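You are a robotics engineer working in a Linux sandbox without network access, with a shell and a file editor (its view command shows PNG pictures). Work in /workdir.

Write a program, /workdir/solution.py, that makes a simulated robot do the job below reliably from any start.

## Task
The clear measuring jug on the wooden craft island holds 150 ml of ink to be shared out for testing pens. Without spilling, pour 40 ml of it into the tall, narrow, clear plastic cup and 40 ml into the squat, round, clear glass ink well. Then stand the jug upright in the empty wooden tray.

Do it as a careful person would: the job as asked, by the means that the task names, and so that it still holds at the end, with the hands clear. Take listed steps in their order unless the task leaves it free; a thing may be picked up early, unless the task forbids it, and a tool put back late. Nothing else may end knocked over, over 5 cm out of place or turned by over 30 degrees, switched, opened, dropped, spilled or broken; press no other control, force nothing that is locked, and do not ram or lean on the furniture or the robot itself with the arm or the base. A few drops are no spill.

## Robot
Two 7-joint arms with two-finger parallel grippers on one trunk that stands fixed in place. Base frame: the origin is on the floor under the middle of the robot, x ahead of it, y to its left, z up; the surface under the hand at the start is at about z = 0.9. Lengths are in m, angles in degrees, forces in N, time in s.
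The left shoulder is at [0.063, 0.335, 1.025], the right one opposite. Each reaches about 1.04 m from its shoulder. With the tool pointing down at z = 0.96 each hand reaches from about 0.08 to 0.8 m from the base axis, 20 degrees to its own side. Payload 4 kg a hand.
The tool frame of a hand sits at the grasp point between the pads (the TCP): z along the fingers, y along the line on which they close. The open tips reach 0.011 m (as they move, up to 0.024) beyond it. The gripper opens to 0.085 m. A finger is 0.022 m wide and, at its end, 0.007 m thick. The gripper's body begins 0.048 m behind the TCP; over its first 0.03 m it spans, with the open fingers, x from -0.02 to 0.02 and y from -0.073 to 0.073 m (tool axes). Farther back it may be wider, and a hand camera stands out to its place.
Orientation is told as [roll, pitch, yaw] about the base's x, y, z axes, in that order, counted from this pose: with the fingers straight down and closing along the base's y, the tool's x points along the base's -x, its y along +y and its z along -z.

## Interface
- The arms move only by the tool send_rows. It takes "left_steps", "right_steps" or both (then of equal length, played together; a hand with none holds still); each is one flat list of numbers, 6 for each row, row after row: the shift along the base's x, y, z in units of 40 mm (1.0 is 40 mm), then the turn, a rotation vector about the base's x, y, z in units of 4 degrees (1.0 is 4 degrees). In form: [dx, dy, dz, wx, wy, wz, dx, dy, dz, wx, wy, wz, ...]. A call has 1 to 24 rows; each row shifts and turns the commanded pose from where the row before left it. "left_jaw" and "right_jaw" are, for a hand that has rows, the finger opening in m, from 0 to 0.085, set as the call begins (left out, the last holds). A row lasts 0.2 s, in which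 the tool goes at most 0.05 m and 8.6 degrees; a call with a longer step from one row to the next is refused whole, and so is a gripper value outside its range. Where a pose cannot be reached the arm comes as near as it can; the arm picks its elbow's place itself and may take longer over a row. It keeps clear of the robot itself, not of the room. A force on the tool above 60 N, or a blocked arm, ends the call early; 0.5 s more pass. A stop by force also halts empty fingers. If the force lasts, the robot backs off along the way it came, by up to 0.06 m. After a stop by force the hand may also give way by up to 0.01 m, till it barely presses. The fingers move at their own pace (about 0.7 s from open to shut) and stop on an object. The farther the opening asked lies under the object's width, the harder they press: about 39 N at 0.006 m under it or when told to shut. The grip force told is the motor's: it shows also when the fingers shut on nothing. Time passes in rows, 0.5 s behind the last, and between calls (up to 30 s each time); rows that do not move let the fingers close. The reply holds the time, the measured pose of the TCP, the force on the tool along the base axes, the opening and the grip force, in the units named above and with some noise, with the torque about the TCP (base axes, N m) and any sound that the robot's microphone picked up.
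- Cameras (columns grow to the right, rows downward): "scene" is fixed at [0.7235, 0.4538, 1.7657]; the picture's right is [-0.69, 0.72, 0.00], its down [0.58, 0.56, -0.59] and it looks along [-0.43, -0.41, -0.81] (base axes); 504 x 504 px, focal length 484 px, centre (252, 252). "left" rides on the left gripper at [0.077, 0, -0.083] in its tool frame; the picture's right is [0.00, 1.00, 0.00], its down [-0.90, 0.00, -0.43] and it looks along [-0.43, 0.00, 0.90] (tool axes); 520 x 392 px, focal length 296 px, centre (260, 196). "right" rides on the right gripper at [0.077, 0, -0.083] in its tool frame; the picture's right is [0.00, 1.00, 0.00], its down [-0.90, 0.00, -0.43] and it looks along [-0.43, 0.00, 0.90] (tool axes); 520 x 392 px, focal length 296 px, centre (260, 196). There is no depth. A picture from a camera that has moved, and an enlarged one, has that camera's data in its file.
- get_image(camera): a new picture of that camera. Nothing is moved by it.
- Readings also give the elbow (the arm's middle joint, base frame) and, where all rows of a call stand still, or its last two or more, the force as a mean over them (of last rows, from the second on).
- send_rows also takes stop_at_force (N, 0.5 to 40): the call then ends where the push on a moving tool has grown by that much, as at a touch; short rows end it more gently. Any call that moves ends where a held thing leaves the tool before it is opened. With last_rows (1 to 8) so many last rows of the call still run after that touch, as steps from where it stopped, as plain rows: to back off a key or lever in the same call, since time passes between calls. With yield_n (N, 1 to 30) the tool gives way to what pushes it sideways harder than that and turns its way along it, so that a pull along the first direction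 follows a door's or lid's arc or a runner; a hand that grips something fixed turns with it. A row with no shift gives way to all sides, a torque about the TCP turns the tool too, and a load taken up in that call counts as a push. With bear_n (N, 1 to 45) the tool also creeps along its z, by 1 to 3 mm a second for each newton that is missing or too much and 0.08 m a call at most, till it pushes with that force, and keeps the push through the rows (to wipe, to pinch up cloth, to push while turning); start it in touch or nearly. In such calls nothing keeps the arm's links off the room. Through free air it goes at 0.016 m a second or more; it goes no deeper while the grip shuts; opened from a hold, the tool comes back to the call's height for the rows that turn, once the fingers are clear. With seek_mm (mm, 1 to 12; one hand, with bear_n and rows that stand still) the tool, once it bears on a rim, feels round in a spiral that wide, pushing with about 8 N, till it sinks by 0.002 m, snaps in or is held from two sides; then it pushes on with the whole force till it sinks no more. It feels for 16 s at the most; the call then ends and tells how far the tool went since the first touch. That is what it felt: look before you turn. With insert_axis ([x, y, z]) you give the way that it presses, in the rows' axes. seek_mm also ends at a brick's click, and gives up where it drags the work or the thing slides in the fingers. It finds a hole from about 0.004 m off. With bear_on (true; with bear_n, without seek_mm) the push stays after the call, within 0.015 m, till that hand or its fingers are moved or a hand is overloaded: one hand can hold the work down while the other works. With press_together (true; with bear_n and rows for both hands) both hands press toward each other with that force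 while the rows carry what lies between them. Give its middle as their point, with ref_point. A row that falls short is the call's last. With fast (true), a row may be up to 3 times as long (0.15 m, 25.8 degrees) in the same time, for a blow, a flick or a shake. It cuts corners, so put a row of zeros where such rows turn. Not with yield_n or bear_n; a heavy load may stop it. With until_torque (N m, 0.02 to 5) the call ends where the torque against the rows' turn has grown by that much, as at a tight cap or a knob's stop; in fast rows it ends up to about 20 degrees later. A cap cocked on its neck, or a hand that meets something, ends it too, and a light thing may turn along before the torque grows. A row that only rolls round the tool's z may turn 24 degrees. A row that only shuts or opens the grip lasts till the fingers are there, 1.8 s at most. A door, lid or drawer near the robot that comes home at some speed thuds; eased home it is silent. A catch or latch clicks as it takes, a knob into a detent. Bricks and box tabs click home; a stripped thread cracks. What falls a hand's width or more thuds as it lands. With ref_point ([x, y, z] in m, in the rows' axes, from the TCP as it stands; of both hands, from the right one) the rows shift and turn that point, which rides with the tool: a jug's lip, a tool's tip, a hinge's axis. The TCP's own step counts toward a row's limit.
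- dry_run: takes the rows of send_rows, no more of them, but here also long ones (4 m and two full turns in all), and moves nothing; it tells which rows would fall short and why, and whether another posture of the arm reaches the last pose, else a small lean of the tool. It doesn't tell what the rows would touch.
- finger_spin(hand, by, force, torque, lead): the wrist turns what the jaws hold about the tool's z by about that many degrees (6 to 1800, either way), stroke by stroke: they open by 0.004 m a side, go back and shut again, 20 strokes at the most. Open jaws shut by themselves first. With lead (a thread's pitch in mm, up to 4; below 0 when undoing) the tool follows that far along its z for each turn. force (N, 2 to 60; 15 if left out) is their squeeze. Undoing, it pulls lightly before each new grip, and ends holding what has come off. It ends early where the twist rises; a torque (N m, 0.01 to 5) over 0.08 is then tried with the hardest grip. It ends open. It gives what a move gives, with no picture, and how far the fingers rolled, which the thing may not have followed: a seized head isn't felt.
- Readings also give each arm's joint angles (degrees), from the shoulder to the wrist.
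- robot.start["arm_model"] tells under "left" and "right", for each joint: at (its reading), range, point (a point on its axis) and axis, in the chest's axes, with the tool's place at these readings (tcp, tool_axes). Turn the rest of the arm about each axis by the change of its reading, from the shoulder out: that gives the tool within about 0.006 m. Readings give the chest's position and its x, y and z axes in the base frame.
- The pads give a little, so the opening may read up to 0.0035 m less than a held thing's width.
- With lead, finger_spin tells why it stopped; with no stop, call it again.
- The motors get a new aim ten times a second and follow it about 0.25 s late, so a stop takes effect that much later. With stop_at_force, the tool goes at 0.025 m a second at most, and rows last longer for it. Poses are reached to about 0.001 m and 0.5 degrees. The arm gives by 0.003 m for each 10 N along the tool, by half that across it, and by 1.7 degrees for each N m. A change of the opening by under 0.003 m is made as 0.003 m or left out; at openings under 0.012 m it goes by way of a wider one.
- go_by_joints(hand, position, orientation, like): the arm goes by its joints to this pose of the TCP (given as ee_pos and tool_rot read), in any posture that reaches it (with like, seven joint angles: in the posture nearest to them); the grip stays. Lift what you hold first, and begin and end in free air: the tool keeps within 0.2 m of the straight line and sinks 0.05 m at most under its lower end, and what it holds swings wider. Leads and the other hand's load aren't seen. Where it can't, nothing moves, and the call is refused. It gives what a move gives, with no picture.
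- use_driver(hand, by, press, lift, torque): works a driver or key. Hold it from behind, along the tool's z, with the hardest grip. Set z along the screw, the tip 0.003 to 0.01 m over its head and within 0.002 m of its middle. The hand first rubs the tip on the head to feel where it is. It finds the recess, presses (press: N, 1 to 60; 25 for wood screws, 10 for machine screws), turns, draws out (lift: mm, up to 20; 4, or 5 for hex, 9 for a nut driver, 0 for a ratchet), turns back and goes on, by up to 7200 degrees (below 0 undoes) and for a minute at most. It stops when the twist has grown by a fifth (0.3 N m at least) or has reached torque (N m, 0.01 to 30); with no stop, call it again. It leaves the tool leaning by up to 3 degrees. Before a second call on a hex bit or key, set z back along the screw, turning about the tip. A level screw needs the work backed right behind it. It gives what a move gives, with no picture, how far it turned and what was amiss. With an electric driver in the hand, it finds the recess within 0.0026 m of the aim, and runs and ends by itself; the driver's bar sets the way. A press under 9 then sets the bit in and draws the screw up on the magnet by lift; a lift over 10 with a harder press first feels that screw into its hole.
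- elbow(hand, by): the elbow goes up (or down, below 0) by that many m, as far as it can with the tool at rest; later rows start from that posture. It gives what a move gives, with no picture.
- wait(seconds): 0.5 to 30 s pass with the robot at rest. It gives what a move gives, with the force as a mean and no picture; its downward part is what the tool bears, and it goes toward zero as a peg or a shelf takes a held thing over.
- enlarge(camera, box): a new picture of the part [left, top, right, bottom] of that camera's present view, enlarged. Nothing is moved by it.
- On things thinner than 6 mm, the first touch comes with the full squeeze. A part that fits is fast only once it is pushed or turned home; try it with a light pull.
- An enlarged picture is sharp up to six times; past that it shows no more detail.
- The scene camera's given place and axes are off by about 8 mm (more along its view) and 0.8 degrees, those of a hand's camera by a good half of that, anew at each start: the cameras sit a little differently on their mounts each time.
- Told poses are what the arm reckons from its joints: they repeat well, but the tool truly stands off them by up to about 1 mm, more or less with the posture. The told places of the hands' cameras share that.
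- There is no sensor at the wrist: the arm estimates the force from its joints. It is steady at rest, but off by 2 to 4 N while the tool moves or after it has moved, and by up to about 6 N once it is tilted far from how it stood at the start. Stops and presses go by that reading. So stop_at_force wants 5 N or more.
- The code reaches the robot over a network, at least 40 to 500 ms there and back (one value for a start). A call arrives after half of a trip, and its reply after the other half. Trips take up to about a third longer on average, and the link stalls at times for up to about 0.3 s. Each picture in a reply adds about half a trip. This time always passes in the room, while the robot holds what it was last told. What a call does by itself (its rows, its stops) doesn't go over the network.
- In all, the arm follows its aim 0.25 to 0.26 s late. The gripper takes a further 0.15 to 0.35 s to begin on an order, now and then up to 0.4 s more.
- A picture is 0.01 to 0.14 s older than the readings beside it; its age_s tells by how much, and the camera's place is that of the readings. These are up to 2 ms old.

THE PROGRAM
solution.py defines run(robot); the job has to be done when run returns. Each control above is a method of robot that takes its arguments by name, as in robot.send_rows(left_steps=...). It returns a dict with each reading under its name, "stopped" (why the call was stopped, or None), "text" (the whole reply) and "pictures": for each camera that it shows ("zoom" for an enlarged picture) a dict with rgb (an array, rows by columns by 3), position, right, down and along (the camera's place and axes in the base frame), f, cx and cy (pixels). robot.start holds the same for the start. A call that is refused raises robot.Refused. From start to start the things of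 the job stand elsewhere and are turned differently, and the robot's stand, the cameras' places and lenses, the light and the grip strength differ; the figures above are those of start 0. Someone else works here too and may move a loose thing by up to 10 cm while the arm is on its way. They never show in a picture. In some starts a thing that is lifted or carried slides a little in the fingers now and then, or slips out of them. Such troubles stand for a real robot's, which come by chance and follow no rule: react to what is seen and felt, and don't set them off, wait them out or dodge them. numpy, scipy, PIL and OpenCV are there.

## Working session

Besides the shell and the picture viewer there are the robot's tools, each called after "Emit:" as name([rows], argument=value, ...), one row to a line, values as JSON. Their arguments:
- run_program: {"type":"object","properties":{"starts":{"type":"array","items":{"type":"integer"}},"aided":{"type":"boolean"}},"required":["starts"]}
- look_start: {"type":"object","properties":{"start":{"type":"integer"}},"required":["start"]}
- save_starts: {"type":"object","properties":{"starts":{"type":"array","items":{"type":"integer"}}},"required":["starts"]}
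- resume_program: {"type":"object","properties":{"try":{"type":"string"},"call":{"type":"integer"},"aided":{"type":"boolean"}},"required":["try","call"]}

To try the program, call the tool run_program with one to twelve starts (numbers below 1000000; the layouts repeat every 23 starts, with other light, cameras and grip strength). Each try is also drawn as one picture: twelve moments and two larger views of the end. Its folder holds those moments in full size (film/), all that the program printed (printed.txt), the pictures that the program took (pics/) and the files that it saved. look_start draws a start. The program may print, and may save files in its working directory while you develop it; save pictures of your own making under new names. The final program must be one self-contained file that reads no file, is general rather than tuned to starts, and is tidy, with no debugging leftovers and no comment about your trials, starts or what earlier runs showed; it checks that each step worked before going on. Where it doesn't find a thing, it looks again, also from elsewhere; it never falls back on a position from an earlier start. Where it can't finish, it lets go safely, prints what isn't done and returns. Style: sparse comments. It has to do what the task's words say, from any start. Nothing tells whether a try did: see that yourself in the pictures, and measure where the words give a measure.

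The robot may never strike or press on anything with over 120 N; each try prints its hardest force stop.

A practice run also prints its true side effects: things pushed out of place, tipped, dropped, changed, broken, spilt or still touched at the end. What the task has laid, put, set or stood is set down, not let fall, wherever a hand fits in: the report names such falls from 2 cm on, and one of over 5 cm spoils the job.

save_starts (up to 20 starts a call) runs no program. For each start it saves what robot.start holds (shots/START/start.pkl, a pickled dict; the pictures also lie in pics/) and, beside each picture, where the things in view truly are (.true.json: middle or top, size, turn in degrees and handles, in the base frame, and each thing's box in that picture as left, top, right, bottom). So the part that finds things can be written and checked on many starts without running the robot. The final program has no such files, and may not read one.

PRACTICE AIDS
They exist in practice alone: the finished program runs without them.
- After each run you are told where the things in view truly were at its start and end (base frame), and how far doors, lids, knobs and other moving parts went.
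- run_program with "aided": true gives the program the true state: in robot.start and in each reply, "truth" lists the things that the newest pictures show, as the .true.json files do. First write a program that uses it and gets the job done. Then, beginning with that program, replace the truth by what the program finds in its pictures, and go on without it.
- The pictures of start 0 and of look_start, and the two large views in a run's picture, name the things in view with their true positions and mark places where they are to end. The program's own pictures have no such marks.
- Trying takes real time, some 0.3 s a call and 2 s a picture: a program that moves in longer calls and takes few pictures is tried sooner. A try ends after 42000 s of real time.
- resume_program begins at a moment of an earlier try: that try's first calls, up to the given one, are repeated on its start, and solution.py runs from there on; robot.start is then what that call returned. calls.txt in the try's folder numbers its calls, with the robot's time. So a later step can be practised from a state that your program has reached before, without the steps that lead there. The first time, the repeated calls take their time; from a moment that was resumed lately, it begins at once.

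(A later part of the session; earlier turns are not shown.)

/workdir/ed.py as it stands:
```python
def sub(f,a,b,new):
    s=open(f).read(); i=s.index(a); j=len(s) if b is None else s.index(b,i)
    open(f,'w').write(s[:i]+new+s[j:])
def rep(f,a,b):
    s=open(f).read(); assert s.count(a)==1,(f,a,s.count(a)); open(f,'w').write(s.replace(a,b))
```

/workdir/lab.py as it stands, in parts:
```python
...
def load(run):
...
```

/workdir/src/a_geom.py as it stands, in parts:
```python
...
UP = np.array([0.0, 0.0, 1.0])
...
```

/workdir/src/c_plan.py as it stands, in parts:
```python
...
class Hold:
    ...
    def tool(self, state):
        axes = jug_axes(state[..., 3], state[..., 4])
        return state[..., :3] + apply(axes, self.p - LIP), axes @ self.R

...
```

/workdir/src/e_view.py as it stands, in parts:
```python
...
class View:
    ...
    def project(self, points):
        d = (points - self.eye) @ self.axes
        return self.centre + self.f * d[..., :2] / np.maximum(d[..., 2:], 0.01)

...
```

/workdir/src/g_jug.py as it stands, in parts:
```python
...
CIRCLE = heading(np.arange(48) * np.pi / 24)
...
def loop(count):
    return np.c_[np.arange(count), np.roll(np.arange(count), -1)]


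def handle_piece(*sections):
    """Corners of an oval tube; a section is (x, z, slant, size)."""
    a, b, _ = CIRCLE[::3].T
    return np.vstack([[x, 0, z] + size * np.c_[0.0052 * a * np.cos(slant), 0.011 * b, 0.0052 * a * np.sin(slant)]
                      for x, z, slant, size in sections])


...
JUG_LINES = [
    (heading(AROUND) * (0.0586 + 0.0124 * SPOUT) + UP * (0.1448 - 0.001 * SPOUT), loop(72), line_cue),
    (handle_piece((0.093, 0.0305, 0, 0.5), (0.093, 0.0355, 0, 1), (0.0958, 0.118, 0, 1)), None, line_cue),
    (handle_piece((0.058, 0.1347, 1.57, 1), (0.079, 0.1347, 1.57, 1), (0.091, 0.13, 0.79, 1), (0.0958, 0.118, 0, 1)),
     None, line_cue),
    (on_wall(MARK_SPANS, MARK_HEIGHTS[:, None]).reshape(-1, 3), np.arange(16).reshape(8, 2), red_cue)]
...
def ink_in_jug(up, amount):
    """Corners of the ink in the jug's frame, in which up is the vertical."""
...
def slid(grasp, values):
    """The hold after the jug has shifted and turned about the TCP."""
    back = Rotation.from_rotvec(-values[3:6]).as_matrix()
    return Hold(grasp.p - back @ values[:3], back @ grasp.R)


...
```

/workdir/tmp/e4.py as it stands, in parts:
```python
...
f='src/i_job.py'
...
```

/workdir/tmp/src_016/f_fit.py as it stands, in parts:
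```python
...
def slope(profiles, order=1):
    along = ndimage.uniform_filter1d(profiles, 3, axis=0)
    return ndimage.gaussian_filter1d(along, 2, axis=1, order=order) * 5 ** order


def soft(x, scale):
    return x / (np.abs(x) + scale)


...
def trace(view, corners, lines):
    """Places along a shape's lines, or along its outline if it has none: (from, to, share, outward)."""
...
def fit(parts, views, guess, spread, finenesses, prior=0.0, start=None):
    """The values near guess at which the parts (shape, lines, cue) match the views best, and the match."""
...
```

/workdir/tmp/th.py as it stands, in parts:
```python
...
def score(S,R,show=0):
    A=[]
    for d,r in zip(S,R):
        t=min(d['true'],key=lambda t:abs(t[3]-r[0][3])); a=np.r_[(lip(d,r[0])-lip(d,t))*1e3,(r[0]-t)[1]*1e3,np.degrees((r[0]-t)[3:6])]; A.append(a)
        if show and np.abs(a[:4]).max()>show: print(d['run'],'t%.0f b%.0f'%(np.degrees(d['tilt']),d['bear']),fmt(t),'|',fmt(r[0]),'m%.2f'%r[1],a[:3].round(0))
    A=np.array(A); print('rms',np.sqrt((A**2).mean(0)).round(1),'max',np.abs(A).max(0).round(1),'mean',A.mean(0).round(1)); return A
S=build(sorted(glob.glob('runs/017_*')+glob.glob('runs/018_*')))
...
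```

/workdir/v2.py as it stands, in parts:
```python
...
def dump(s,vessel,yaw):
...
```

View /workdir/tmp/a.png

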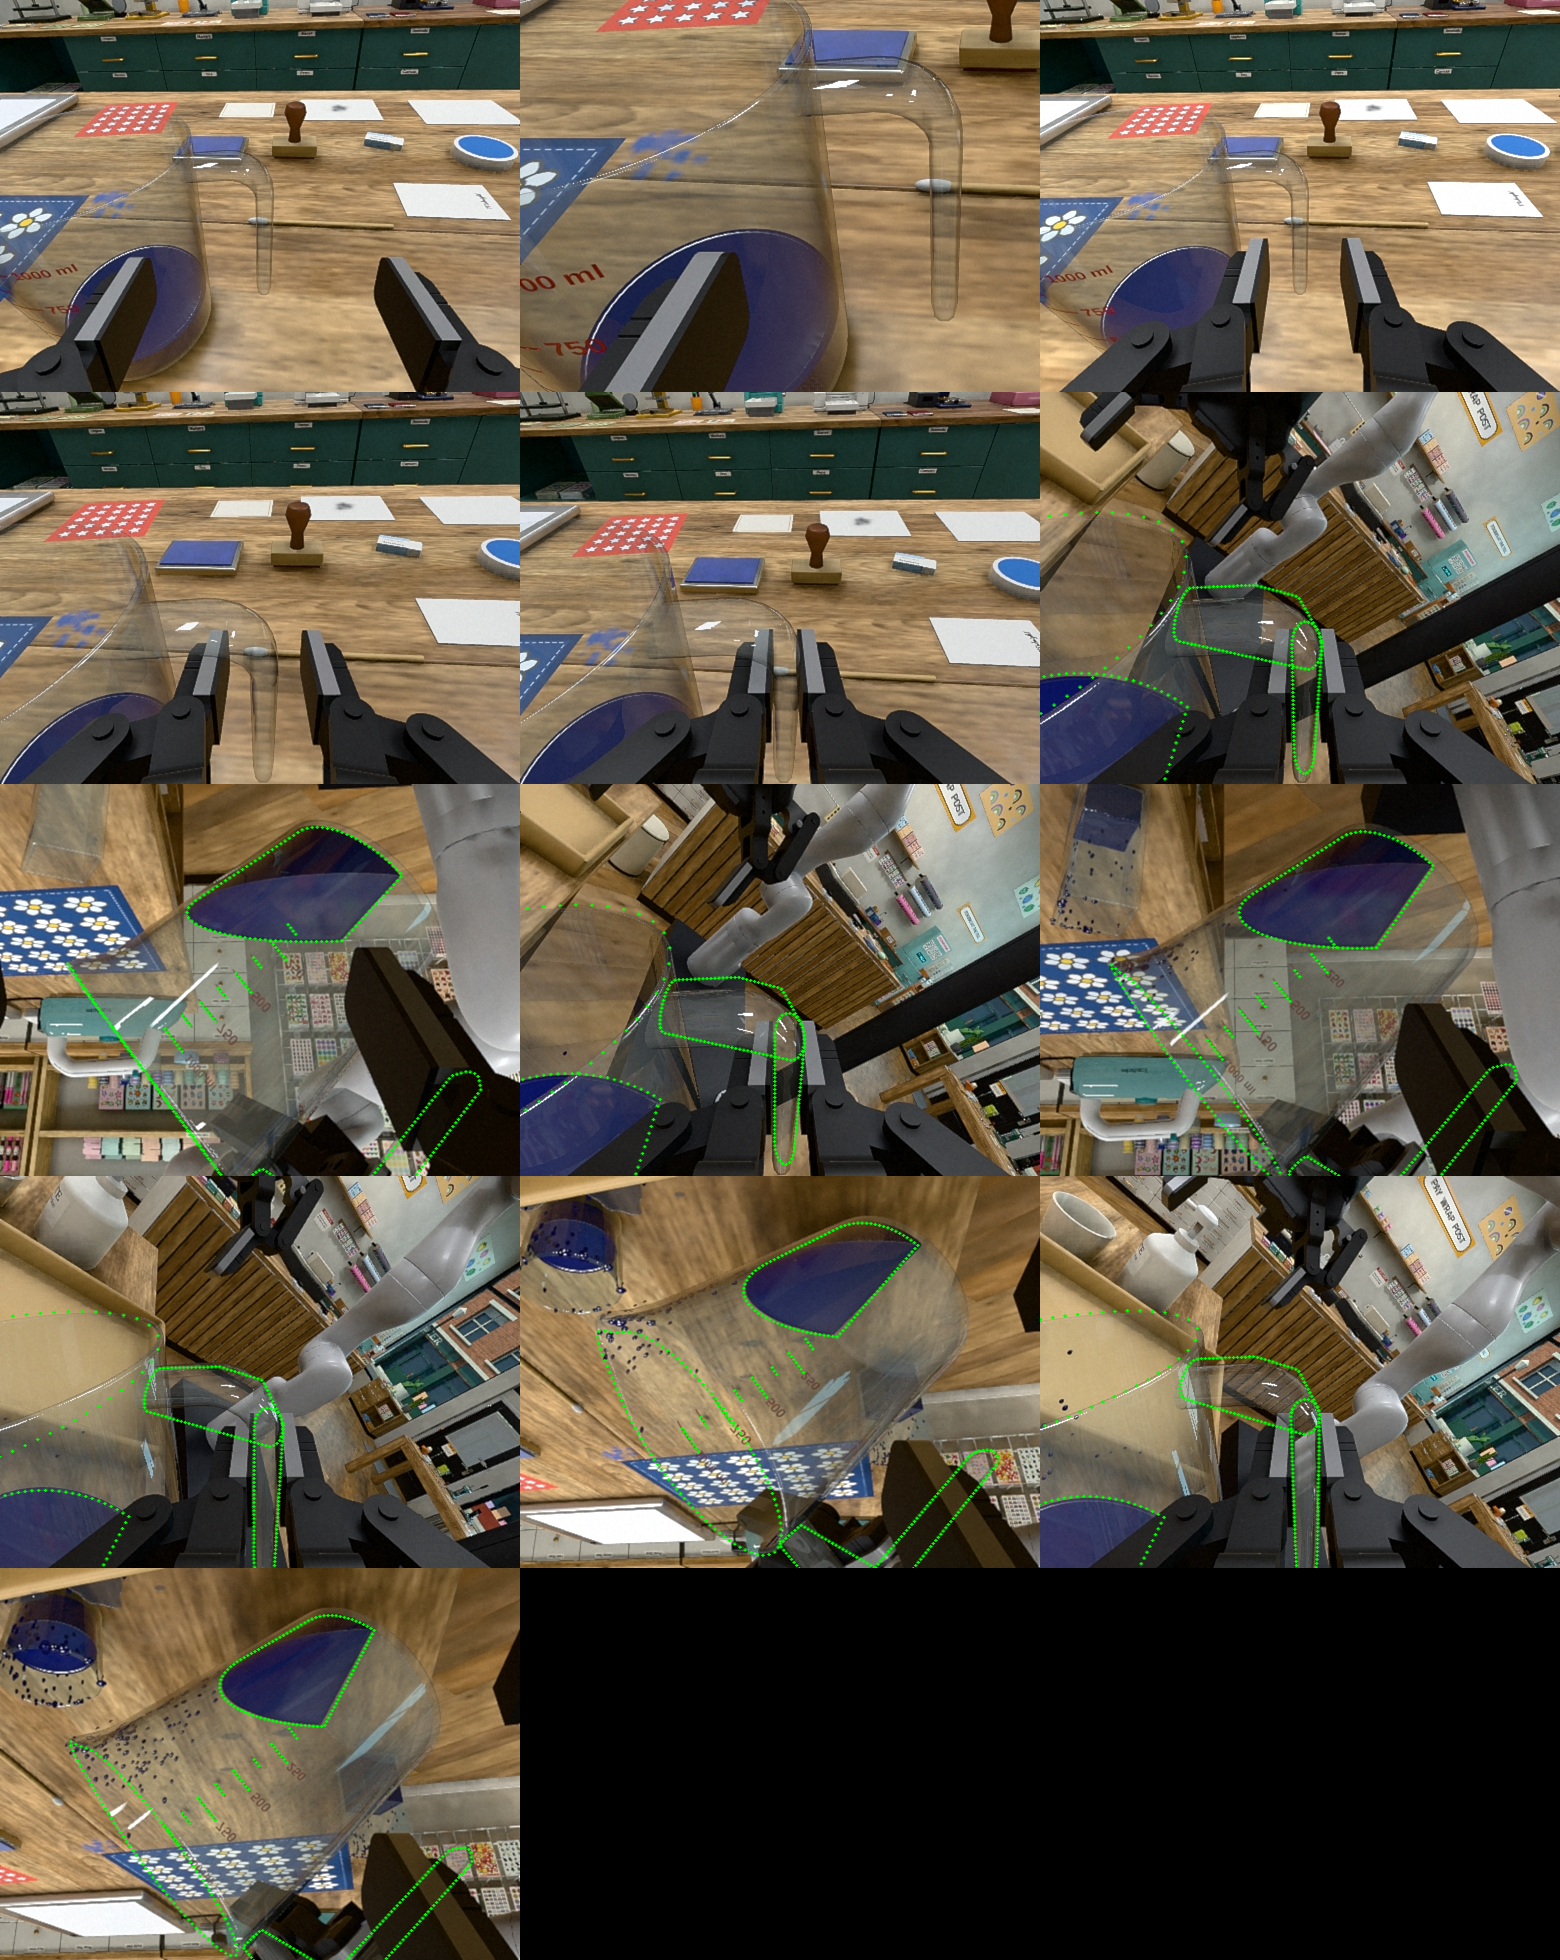

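```bash
cd /workdir && ./py.sh tmp/th.py; cat py.sh; python3 - <<'E'
import pickle
L=pickle.load(open('/workdir/runs/017_start300/log.pkl','rb'))
for t,k,r in L[::-1]:
    if 'truth' in r:
        for x in r['truth']:
            if x['name']=='measuring jug': print(x); raise SystemExit
E
```

```text
 017289 side-1 [y-3 z0 r3 p-0.2 t2.4][y-2 z2 r4 p-0.7 t2.7][y2 z1 r14 p-0.0 t2.9][y2 z1 r15 p0.1 t3.0][y2 z1 r8 p-0.4 t1.9][y2 z1 r9 p-0.2 t1.9][y1 z1 r5 p-0.4 t1.6][y6 z1 r8 p0.2 t2.3][y6 z0 r4 p-0.4 t2.1]
 017290 side1 [y-1 z-0 r2 p0.0 t0.7][y-2 z0 r2 p-0.0 t0.5][y-2 z-0 r3 p0.1 t0.5][y-2 z-0 r3 p0.4 t0.5][y-2 z0 r4 p0.0 t0.8][y-2 z0 r3 p0.2 t0.7][y-2 z0 r3 p0.5 t0.7][y-3 z-1 r5 p0.4 t1.3][y-3 z1 r6 p-1.0 t4.0]
 017293 side-1 [y2 z-0 r2 p0.7 t1.2][y1 z0 r2 p0.3 t1.3][y2 z-0 r1 p1.2 t1.2][y2 z3 r3 p-0.8 t3.2][y14 z2 r4 p-0.5 t2.2][y12 z2 r1 p-0.1 t2.2][y14 z2 r0 p-0.0 t2.0][y14 z3 r1 p-0.3 t2.1][y15 z3 r2 p-0.5 t2.2]
 017294 side1 [y-2 z2 r3 p-0.2 t3.0][y-5 z1 r7 p-0.3 t2.9][y-5 z1 r8 p-0.3 t2.8][y-5 z1 r7 p-0.5 t2.8][y-5 z1 r7 p-0.5 t2.8][y-4 z1 r7 p-0.4 t3.2][y-5 z1 r7 p-0.5 t2.9][y-3 z2 r4 p-1.2 t2.7]
 017297 side1 [y0 z-0 r5 p0.2 t2.2][y-3 z-2 r11 p0.5 t2.2][y-1 z-1 r10 p0.2 t2.8][y-2 z0 r11 p0.4 t2.8][y-2 z2 r8 p-0.6 t3.1][y-1 z2 r7 p-0.3 t3.2][y-1 z2 r7 p-0.3 t3.2][y-1 z2 r7 p-0.5 t3.0][y-2 z2 r6 p-0.4 t2.3]
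 017298 side1 [y-2 z-2 r6 p1.9 t1.4][y-0 z-3 r2 p1.8 t2.0][y-1 z-1 r5 p0.7 t2.9][y3 z2 r-2 p-1.0 t-1.9][y5 z2 r-7 p-1.0 t-2.2][y6 z2 r-7 p-0.7 t-2.0][y7 z-1 r-4 p-0.9 t-1.5][y1 z1 r2 p-0.4 t3.0]
 017300 side1 [y1 z-1 r-0 p1.0 t0.0][y1 z-1 r0 p1.3 t-0.0][y1 z-1 r-0 p1.4 t-0.5][y1 z-1 r0 p1.2 t-0.1][y-3 z2 r6 p-0.5 t-1.5][y-2 z1 r6 p-0.5 t-1.4][y1 z1 r-1 p-0.3 t-2.0][y6 z2 r-11 p-0.2 t-2.0][y7 z2 r-11 p-0.5 t-2.0][y6 z1 r-10 p-0.5 t-1.7]
 017304 side-1 [y0 z1 r2 p-0.0 t0.8][y2 z0 r6 p0.4 t0.8][y2 z1 r6 p-0.0 t1.0][y2 z1 r5 p0.4 t0.8][y2 z0 r5 p0.2 t0.8][y2 z1 r5 p-0.2 t0.9][y2 z1 r5 p0.0 t0.9][y2 z0 r5 p-0.0 t0.6][y2 z0 r6 p0.0 t0.9][y2 z1 r6 p-0.1 t1.2]#!/bin/bash
cd /workdir; OMP_NUM_THREADS=1 OPENBLAS_NUM_THREADS=1 PYTHONPATH=/workdir:$PYTHONPATH exec python3 "$@"
{'name': 'measuring jug', 'centre': [0.466, -0.199, 0.98], 'size': [0.173, 0.12, 0.145], 'yaw': -165.0, 'tilt': 0, 'foot_top_z': [0.908, 1.053], 'handles': [[0.388, -0.219, 0.988]]}
```

```bash
cd /workdir && cat > tmp/u1.py <<'E'
import sys; sys.path.insert(0,'tmp')
from th import *
def mk(views,grasp,tool,opt):
    def shape(corners):
        def posed(values):
            hold = slid(grasp, values)
            axes = tool[1] @ hold.R.T
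            inside = ink_in_jug(axes[2], values[6])[corners] if isinstance(corners, slice) else corners
            return tool[0] + (inside - hold.p) @ axes.T
        return posed
    rim, bar, yoke, marks = [(shape(corners), lines, cue) for corners, lines, cue in JUG_LINES]
    top,body=(shape(slice(32)), None, ink_cue), (shape(slice(64)), None, ink_cue)
    if opt==0: return [rim, rim, bar, yoke, (*marks, views[1:]), top, body]
    if opt==1: return [rim, rim, bar, yoke, marks, top, body]
    if opt==2: return [rim, rim, bar, yoke, marks, top, body,(*yoke[:2],tint_cue,views[:1]),(*bar[:2],tint_cue,views[:1])]
    if opt==3: return [rim, rim, marks, top, body]
    if opt==4: return [rim, rim, (*yoke,views[:1]), (*bar,views[:1]), marks,marks, top, body,body]
def one(a):
    k,opt=a; d=S[k]; views=d['views']; parts=mk(views,d['g'],d['tool'],opt)
    guess=np.r_[0,0,.001,0,0,0,d['V']]; spread=np.array([.0004,.005,.001,.08,.008,.03,6])
    t=time.process_time()
    found=[fit(parts,views,guess,spread,(.004,.002,.001),.002,np.r_[0,0,.001,r,0,tw,d['V']]) for r,tw in ((-.1,-.03),(.1,.04),(-.1,.04),(.1,-.03))]
    v=max(found,key=lambda f:f[1])[0]
    v,m=fit(parts,views,v,spread*.3,(.001,.0006),.001)
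    return v[:6],m,time.process_time()-t
if __name__=='__main__':
  for opt in eval(sys.argv[1]):
    with mp.Pool(2) as p: R=p.map(one,[(k,opt) for k in range(len(S))])
    print(opt,np.mean([r[2] for r in R]),np.mean([r[1] for r in R])); score(S,R,float(sys.argv[2]))
E
time ./py.sh tmp/u1.py "[0,1,3,4]" 0
```

```text
0 1.8832426335416663 0.19333783182252162
rms [0.5 3.1 1.6 2.6 1.2 0.5 1.4] max [ 1.6 13.7  5.1 11.6  3.7  1.4  4.6] mean [-0.3  0.1  0.9 -0.8  0.4  0.2 -0.4]
1 1.8866417705138885 0.1866462098175906
rms [0.6 3.  1.5 2.7 1.1 0.5 1.4] max [ 1.7 13.7  3.6 11.6  3.7  1.4  4.6] mean [-0.4  0.3  0.8 -1.   0.3  0.1 -0.5]
3 1.699413798458333 0.21319876602522272
rms [0.6 4.  1.6 3.2 1.3 0.6 1.6] max [ 1.7 24.7  3.4 13.   5.   1.5  3.6] mean [-0.4  0.5  0.9 -2.   0.5  0.2 -0.9]
4 2.2561041433194444 0.21510170820702804
rms [0.6 2.6 1.7 2.5 1.2 0.5 1.2] max [ 1.8 11.9  3.6 10.9  3.8  1.4  3.7] mean [-0.4 -0.2  0.9 -1.2  0.5  0.1 -0.4]
real	4m45.308s
user	9m17.026s
sys	0m0.797s
```

```bash
cd /workdir && cat >> tmp/u1.py <<'E'
    pickle.dump(R,open('tmp/R.pkl','wb'))
E
time ./py.sh tmp/u1.py "[4]" 3.5
```

```text
4 2.2887990326250005 0.21510170820702804
017289 t50 b-86 [0.3 3.3 0. ] [ 2.5 -0.2  2.4] | [0.1 0.7 1.5] [ 4.6  0.1 -0.4] m0.16 [-0.  4.  2.]
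017289 t49 b-89 [0.1 2.3 1.6] [ 4.2 -0.7  2.7] | [0.2 1.9 1.6] [4.6 0.5 0.8] m0.21 [0. 5. 4.]
017289 t49 b-89 [0.2 2.9 1.2] [ 3.8 -0.2  2.7] | [-0.   1.5  1.7] [ 4.4  0.2 -0.2] m0.20 [-0.  6.  2.]
017289 t49 b-89 [0.1 3.6 0.9] [ 3.1 -0.1  2.7] | [-0.   1.3  1.8] [ 4.4  0.4 -0.4] m0.20 [-0.  6.  2.]
017289 t50 b-122 [-0.  -0.8  1.4] [ 5.3 -0.4  1.6] | [ 0.1 -1.8  2.1] [5.  0.6 1.1] m0.16 [1. 1. 4.]
017289 t6 b-115 [ 0.8 -6.3  0.4] [ 4.1 -0.4  2.1] | [ 0.2 -8.5  2.3] [5.9 0.3 1.9] m0.20 [-0. -3.  4.]
017290 t50 b86 [0.6 0.4 0.7] [-0.9 -0.   0.7] | [0.3 0.1 1.3] [0.6 0.1 1.6] m0.19 [-0. -4.  1.]
017290 t1 b96 [ 0.9 -3.1  1. ] [ 6.4 -1.   4. ] | [ 0.1 -6.9  1.9] [ 8.5 -0.5  3.2] m0.18 [-1. -3.  2.]
017293 t50 b-86 [ 1.  -0.8 -0.3] [0.4 0.7 1.2] | [ 0.  -1.2 -0.1] [-1.1 -0.5  0.2] m0.20 [-2.  4. -3.]
017293 t50 b-85 [ 0.5 -1.8  2.5] [ 2.6 -0.8  3.2] | [-0.2 -5.4  1.4] [ 3.4 -0.3  1.5] m0.23 [-1.  1.  0.]
017297 t50 b85 [0.9 2.8 0.4] [-0.   0.1  2.1] | [ 0.3 -3.7  1.5] [ 1.7  0.4 -1.6] m0.20 [-0.  3.  2.]
017297 t49 b84 [ 0.7 -1.8  1.6] [ 7.6 -0.6  3.1] | [ 0.2 -6.9  1.2] [ 7.8 -0.2  0.1] m0.23 [-0.  4.  1.]
017297 t8 b96 [ 0.6 -1.6  1.9] [ 5.6 -0.4  2.3] | [ 0.3 -4.2  0.7] [ 9.4 -0.2  2.1] m0.26 [-0. -4. -1.]
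017298 t50 b88 [ 0.7  3.2 -0.4] [-3.   0.6  2.8] | [ 0.3 -1.8  1.1] [-2.9  0.1  0.9] m0.23 [-1.  0. -0.]
017298 t51 b86 [0.4 7.9 1.8] [-11.2  -0.9  -2.2] | [0.3 8.5 1.6] [-9.5  0.2 -1.6] m0.21 [ 0. -2.  4.]
017298 t52 b81 [0.3 6.  1.9] [-7.4 -0.7 -2. ] | [-0.  10.3  1.3] [-11.2   0.1  -0.4] m0.18 [-0.  2.  1.]
017298 t9 b95 [ 0.2  6.7 -0.8] [-3.8 -0.9 -1.5] | [-0.1 -4.2  0.6] [-3.  -0.4 -1.3] m0.19 [ -0. -12.   3.]
017300 t50 b86 [ 0.6  1.5 -0.6] [-0.2  1.   0. ] | [ 0.  -2.6  1.1] [ 0.9  0.5 -1.9] m0.24 [-1.  1.  0.]
017300 t50 b88 [0.4 6.2 2.8] [-11.6  -0.3  -2. ] | [ 0.1 10.3  2.1] [-11.5  -0.3   0.2] m0.22 [-1. -2.  0.]
017304 t50 b-86 [0.6 1.3 0.1] [-0.4  0.   0.8] | [-0.  -0.2  2.9] [1.3 0.  1.2] m0.19 [-1. -4.  3.]
rms [0.6 2.6 1.7 2.5 1.2 0.5 1.2] max [ 1.8 11.9  3.6 10.9  3.8  1.4  3.7] mean [-0.4 -0.2  0.9 -1.2  0.5  0.1 -0.4]
real	1m26.647s
user	2m45.644s
sys	0m0.561s
```

```bash
cd /workdir && cat > tmp/u2.py <<'E'
import sys; sys.path.insert(0,'tmp')
from th import *
R=pickle.load(open('tmp/R.pkl','rb')); ims=[]
ks=[k for k,(d,r) in enumerate(zip(S,R)) if abs((r[0]-min(d['true'],key=lambda t:abs(t[3]-r[0][3])))[1])>.0037]
print(ks,[S[k]['run'] for k in ks])
for k in ks[:6]:
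    d=S[k]; r=R[k]; t=min(d['true'],key=lambda t:abs(t[3]-r[0][3])); v=d['views'][0]; im=None
    for s,col in((t,(255,0,0)),(r[0],(0,255,0))):
        h=slid(d['g'],s); A=d['tool'][1]@h.R.T
        for cc,l,_ in JUG_LINES+[(ink_in_jug(A[2],d['V']),None,0)]:
            P=d['tool'][0]+(cc-h.p)@A.T
            if im is None: im=cv2.resize(v.rgb,None,fx=2,fy=2,interpolation=cv2.INTER_CUBIC)
            a,b,sh,_=trace(v,P,l); u=v.project(P); u=u[a]*(1-sh)+u[b]*sh
            for p in u[::4]: cv2.circle(im,tuple(np.clip(((p+.5)*2-.5)*16,-1e6,1e6).astype(int).tolist()),20,col,-1,cv2.LINE_AA,4)
    ims.append(im[184:,:640] if d['g'].R[1,2]>0 else im[184:,400:])
ims+=[ims[0]*0]*(-len(ims)%3)
cv2.imwrite('tmp/a.png',np.vstack([np.hstack(ims[k:k+3]) for k in range(0,len(ims),3)])[...,::-1])
E
./py.sh tmp/u2.py
```

```text
[17, 35, 39, 46, 49, 50, 52, 56] ['017290', '017297', '017297', '017298', '017298', '017298', '017300', '017300']
```

View /workdir/tmp/a.png

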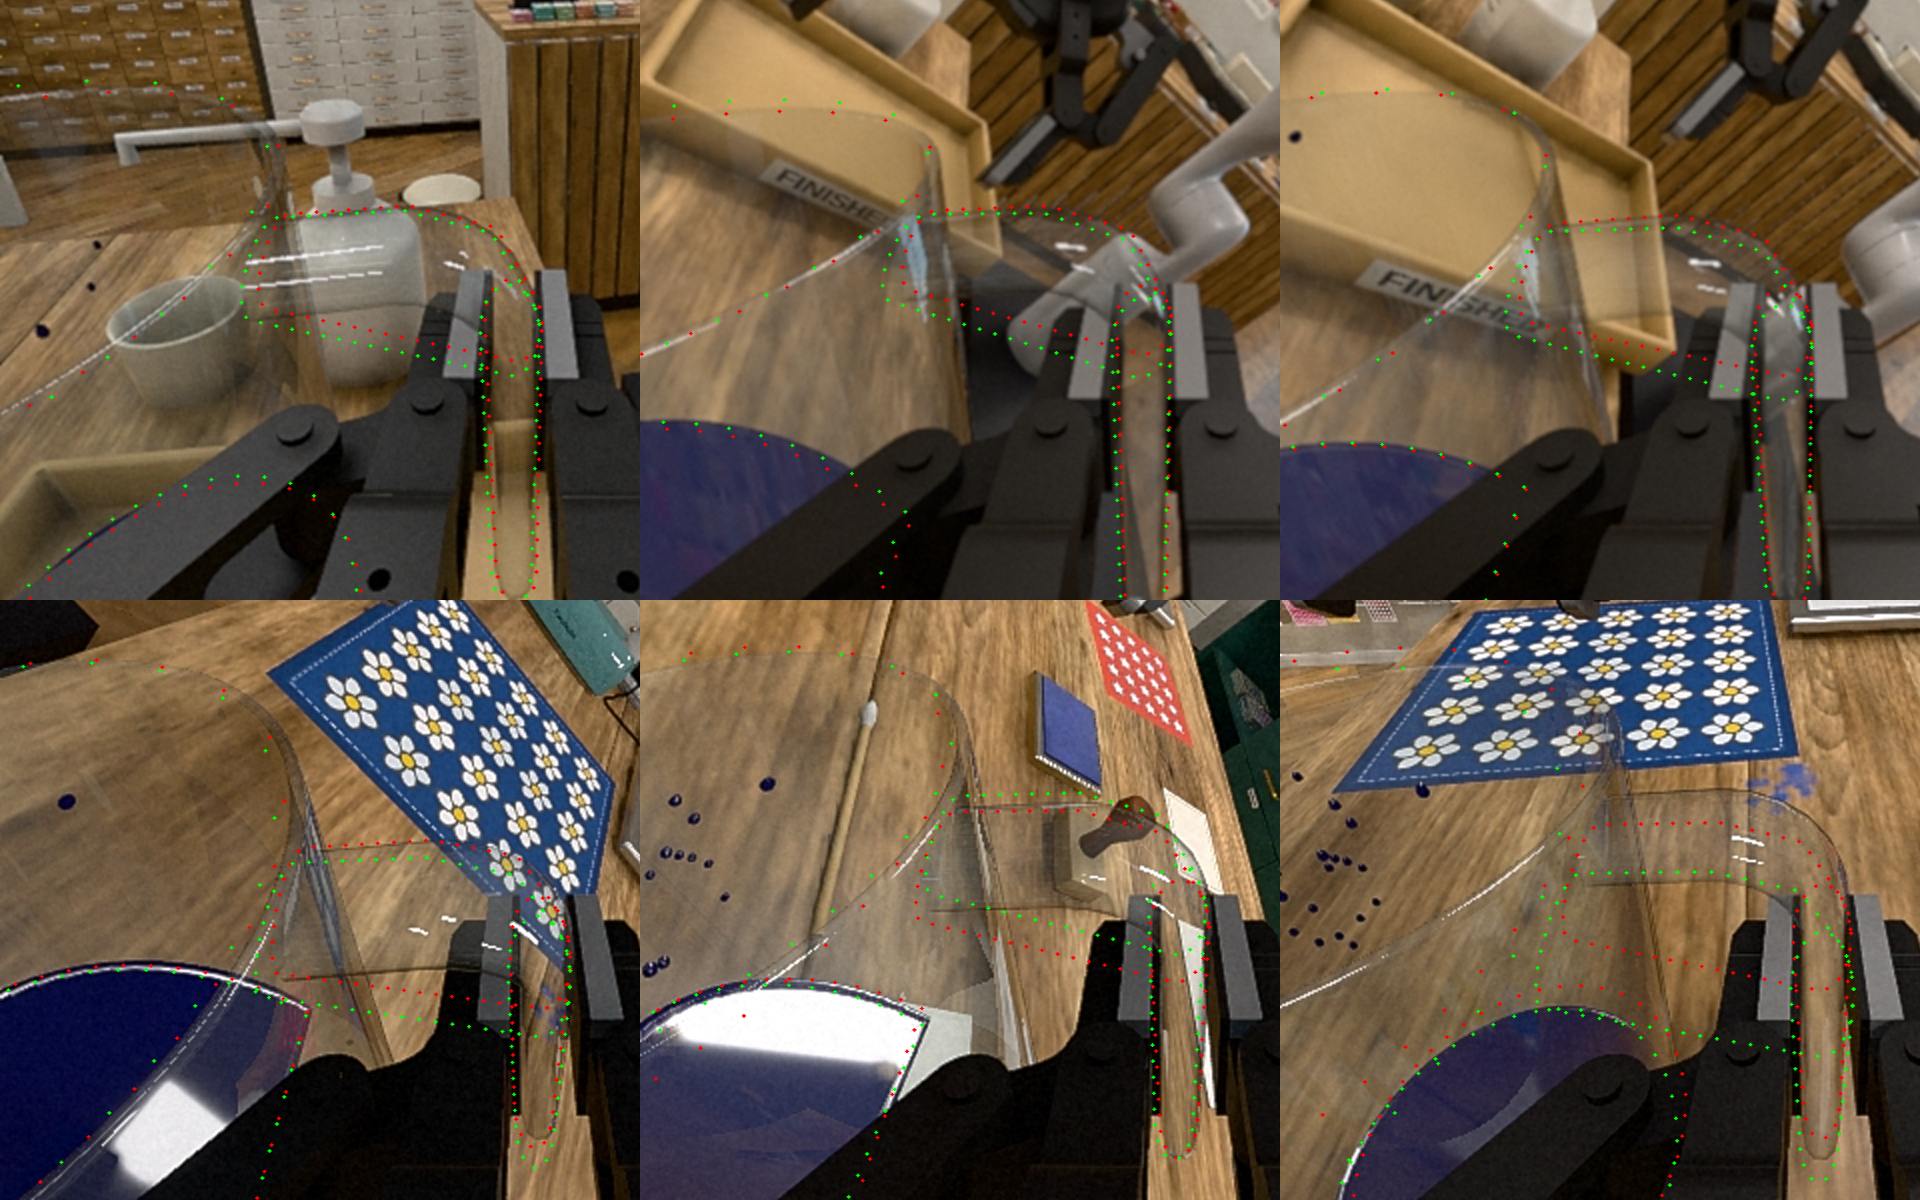

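```bash
cd /workdir && python3 - <<'E'
from ed import *
rep('tmp/u1.py',"def one(a):","""    def dark_cue(profiles): return soft(slope(profiles.mean(-1),2),.15)
    arm=shape(handle_piece((0.060, 0.1347, 1.57, 1), (0.080, 0.1347, 1.57, 1)))
    wall=shape(np.vstack([CIRCLE*.0512,CIRCLE*.06+.145*UP]))
    if opt==5: return [rim, rim, (arm,None,line_cue,views[:1]),(arm,None,line_cue,views[:1]), marks,marks, top, body,body]
    if opt==6: return [rim, rim, (arm,None,line_cue,views[:1]),(arm,None,dark_cue,views[:1]), marks,marks, top, body,body]
    if opt==7: return [rim, rim, (arm,None,dark_cue,views[:1]),(arm,None,dark_cue,views[:1]),(wall,None,line_cue), marks, top, body]
    if opt==8: return [rim, rim, (arm,None,dark_cue,views[:1]),(arm,None,dark_cue,views[:1]),(arm,None,line_cue,views[:1]), (*marks,views[1:]), top, body]
def one(a):""")
E
time ./py.sh tmp/u1.py "[5,6,7,8]" 0
```

```text
5 2.3475706211805556 0.21418831173730862
rms [0.6 2.4 1.6 2.9 1.1 0.6 1.4] max [ 1.9  9.4  4.2 12.8  3.7  1.5  3.2] mean [-0.3 -0.1  0.9 -1.   0.4  0.2 -0.4]
6 2.3264879498611117 0.22100522083319943
rms [0.6 2.7 1.6 3.4 1.2 0.6 1.7] max [ 1.8 12.1  4.  13.3  3.7  1.6  4.3] mean [-0.3  0.1  0.9 -1.5  0.4  0.2 -0.7]
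7 2.1335726212500004 0.19668260501606968
rms [0.7 4.3 1.5 3.9 1.6 0.6 1.7] max [ 2.  26.7  4.  14.9 10.2  2.   4.1] mean [-0.4  0.9  0.8 -1.6  0.2  0.1 -0.9]
8 1.9594360179444448 0.2133292276494428
rms [0.8 4.5 1.4 4.1 1.7 0.6 1.9] max [ 2.2 26.7  4.1 14.9 10.2  1.8  4.4] mean [-0.3  0.8  0.8 -1.5  0.3  0.1 -0.9]
real	5m23.388s
user	10m32.061s
sys	0m0.671s
```

```bash
cd /workdir && ./py.sh tmp/u1.py "[6]" 4.5 && sed -i 's/for cc,l,_ in JUG_LINES+\[/for cc,l,_ in JUG_LINES[:2]+[(handle_piece((0.060, 0.1347, 1.57, 1), (0.080, 0.1347, 1.57, 1)),None,0)]+[/; s/u\[::4\]/u[::3]/' tmp/u2.py && ./py.sh tmp/u2.py
```

```text
6 2.3763214243194444 0.22100522083319943
017289 t49 b-89 [0.1 2.3 1.6] [ 4.2 -0.7  2.7] | [0.3 1.1 1.6] [4.6 0.5 0.3] m0.22 [0. 5. 4.]
017289 t49 b-89 [0.2 2.9 1.2] [ 3.8 -0.2  2.7] | [-0.1  0.1  1.6] [ 4.5  0.4 -0.8] m0.20 [-0.  7.  2.]
017289 t49 b-89 [0.1 3.6 0.9] [ 3.1 -0.1  2.7] | [-0.   0.2  1.7] [ 4.3  0.4 -1. ] m0.21 [-0.  7.  2.]
017290 t50 b86 [0.8 0.2 0.1] [0.  0.  0.6] | [ 0.3 -4.8  0.6] [ 0.5  0.  -1.7] m0.22 [-0.  2.  1.]
017290 t50 b86 [ 0.5 -0.4  0.2] [-0.   0.1  0.5] | [ 0.  -5.6  1.5] [ 0.7 -0.  -2.3] m0.23 [-0.  3.  1.]
017290 t50 b86 [ 0.6 -0.2  0.3] [-0.2  0.3  0.4] | [-0.  -4.9  1.5] [ 1.  -0.1 -1.6] m0.23 [-1.  0.  0.]
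017290 t50 b86 [0.9 0.  0.8] [-0.2  0.2  0.7] | [ 0.5 -4.8  1.9] [ 1.   0.  -1.3] m0.24 [-0.  0.  1.]
017290 t50 b86 [ 0.6 -0.5  0.6] [-0.2  0.5  0.6] | [ 0.2 -5.2  2.3] [ 1.4 -0.2 -1.3] m0.25 [-1. -0. -0.]
017297 t50 b85 [0.9 2.8 0.4] [-0.   0.1  2.1] | [ 0.3 -2.5  1.1] [ 1.5  0.5 -0.9] m0.21 [-0.  3.  2.]
017297 t50 b84 [ 0.2  2.9 -0.1] [-0.2  0.3  2. ] | [ 0.  -1.6  1.1] [ 0.9  0.1 -0.4] m0.25 [-0.  2.  0.]
017297 t50 b84 [0.6 3.3 1.4] [1.1 0.2 2.6] | [ 0.4 -1.4  2. ] [ 2.8 -0.1  0.4] m0.25 [-0.  1. -0.]
017297 t49 b84 [ 0.7 -1.8  1.6] [ 7.6 -0.6  3.1] | [ 0.2 -9.   1.2] [ 7.8 -0.2 -1.1] m0.21 [-0.  5.  2.]
017298 t50 b85 [ 0.6  2.6 -1.7] [-2.4  1.8  1.3] | [-0.   0.7  1.9] [0.7 0.2 1.6] m0.20 [-2. -5. -1.]
017298 t51 b86 [0.4 7.9 1.8] [-11.2  -0.9  -2.2] | [0.2 1.6 1.4] [-9.1  0.7 -5.1] m0.21 [2. 2. 4.]
017298 t9 b95 [ 0.2  6.7 -0.8] [-3.8 -0.9 -1.5] | [-0.5 -6.6  1.6] [-2.5 -0.7 -2.1] m0.20 [ -0. -12.   3.]
rms [0.6 2.7 1.6 3.4 1.2 0.6 1.7] max [ 1.8 12.1  4.  13.3  3.7  1.6  4.3] mean [-0.3  0.1  0.9 -1.5  0.4  0.2 -0.7]
[9, 10, 11, 12, 14, 15, 16, 20, 35, 36, 37, 38, 39, 47, 50, 52, 53] ['017290', '017290', '017290', '017290', '017290', '017290', '017290', '017293', '017297', '017297', '017297', '017297', '017297', '017298', '017298', '017300', '017300']
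```

View /workdir/tmp/a.png

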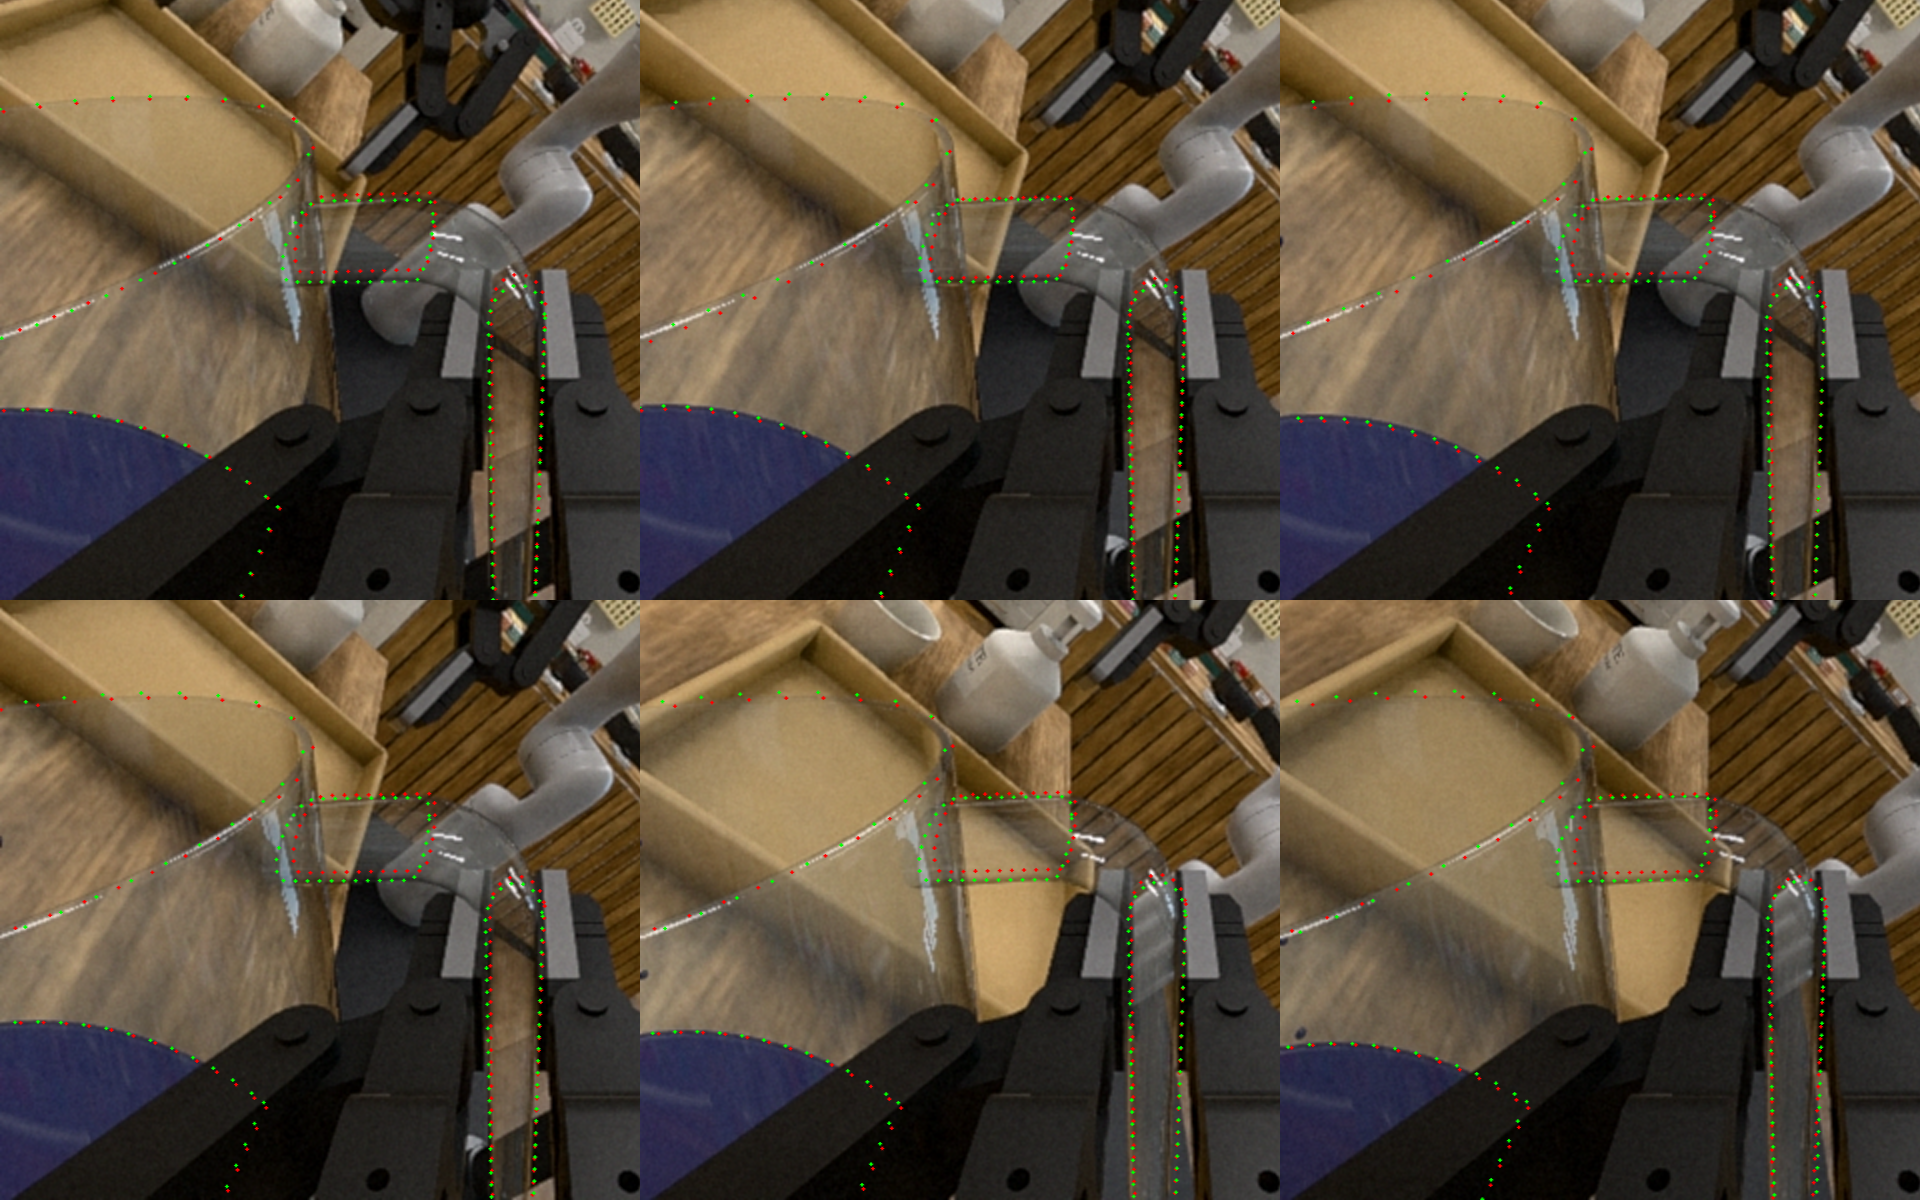

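```bash
cd /workdir && cat > tmp/u3.py <<'E'
import sys; sys.path.insert(0,'tmp')
from th import *
R=pickle.load(open('tmp/R.pkl','rb'))
def dark_cue(profiles): return soft(slope(profiles.mean(-1),2),.15)
out={}
for d,r in zip(S,R):
    t=min(d['true'],key=lambda t:abs(t[3]-r[0][3])); h=slid(d['g'],t); A=d['tool'][1]@h.R.T; W=lambda c:d['tool'][0]+(c-h.p)@A.T
    v,m=fit([(lambda x:W(handle_piece((0.062,x[0],1.57,x[1]),(0.080,x[0],1.57,x[1]))),None,c) for c in(dark_cue,line_cue)],d['views'][:1],[.134,1],[.0015,.06],(.002,.001,.0006),.002)
    v2,m2=fit([(lambda x:W(JUG_LINES[0][0]*[x[1],x[1],1]+x[0]*UP),loop(72),line_cue)],d['views'][:1],[0,1],[.0015,.01],(.002,.001,.0006),.002)
    v3,m3=fit([(lambda x:W(JUG_LINES[0][0]*[x[1],x[1],1]+x[0]*UP),loop(72),line_cue)],d['views'][1:],[0,1],[.0015,.01],(.002,.001,.0006),.002)
    out.setdefault(d['run'],[]).append([v[0]*1e3,v[1],m,v2[0]*1e3,v2[1],m2,v3[0]*1e3,v3[1],m3])
for k,v in out.items(): print(k,np.median(v,0))
print(np.median(np.vstack(list(out.values())),0))
E
./py.sh tmp/u3.py
```

```text
017289 [135.739   0.937   0.149   1.354   1.015   0.105   0.841   0.989   0.169]
017290 [133.862   1.029   0.196   1.092   1.015   0.168   0.304   0.999   0.063]
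017293 [132.327   1.051   0.281  -0.199   1.005   0.166  -0.026   1.001   0.089]
017294 [133.302   1.062   0.174   0.214   1.005   0.151   0.924   1.      0.082]
017297 [132.826   0.989   0.177   0.687   1.017   0.167   0.647   0.999   0.089]
017298 [133.88    0.995   0.23    0.01    1.018   0.124   0.013   0.996   0.094]
017300 [133.571   1.093   0.175   0.863   1.002   0.16    0.685   1.      0.112]
017304 [133.941   0.996   0.23    0.568   1.033   0.161   0.175   0.998   0.092]
[133.591   1.013   0.19    0.677   1.013   0.157   0.416   0.999   0.093]
```

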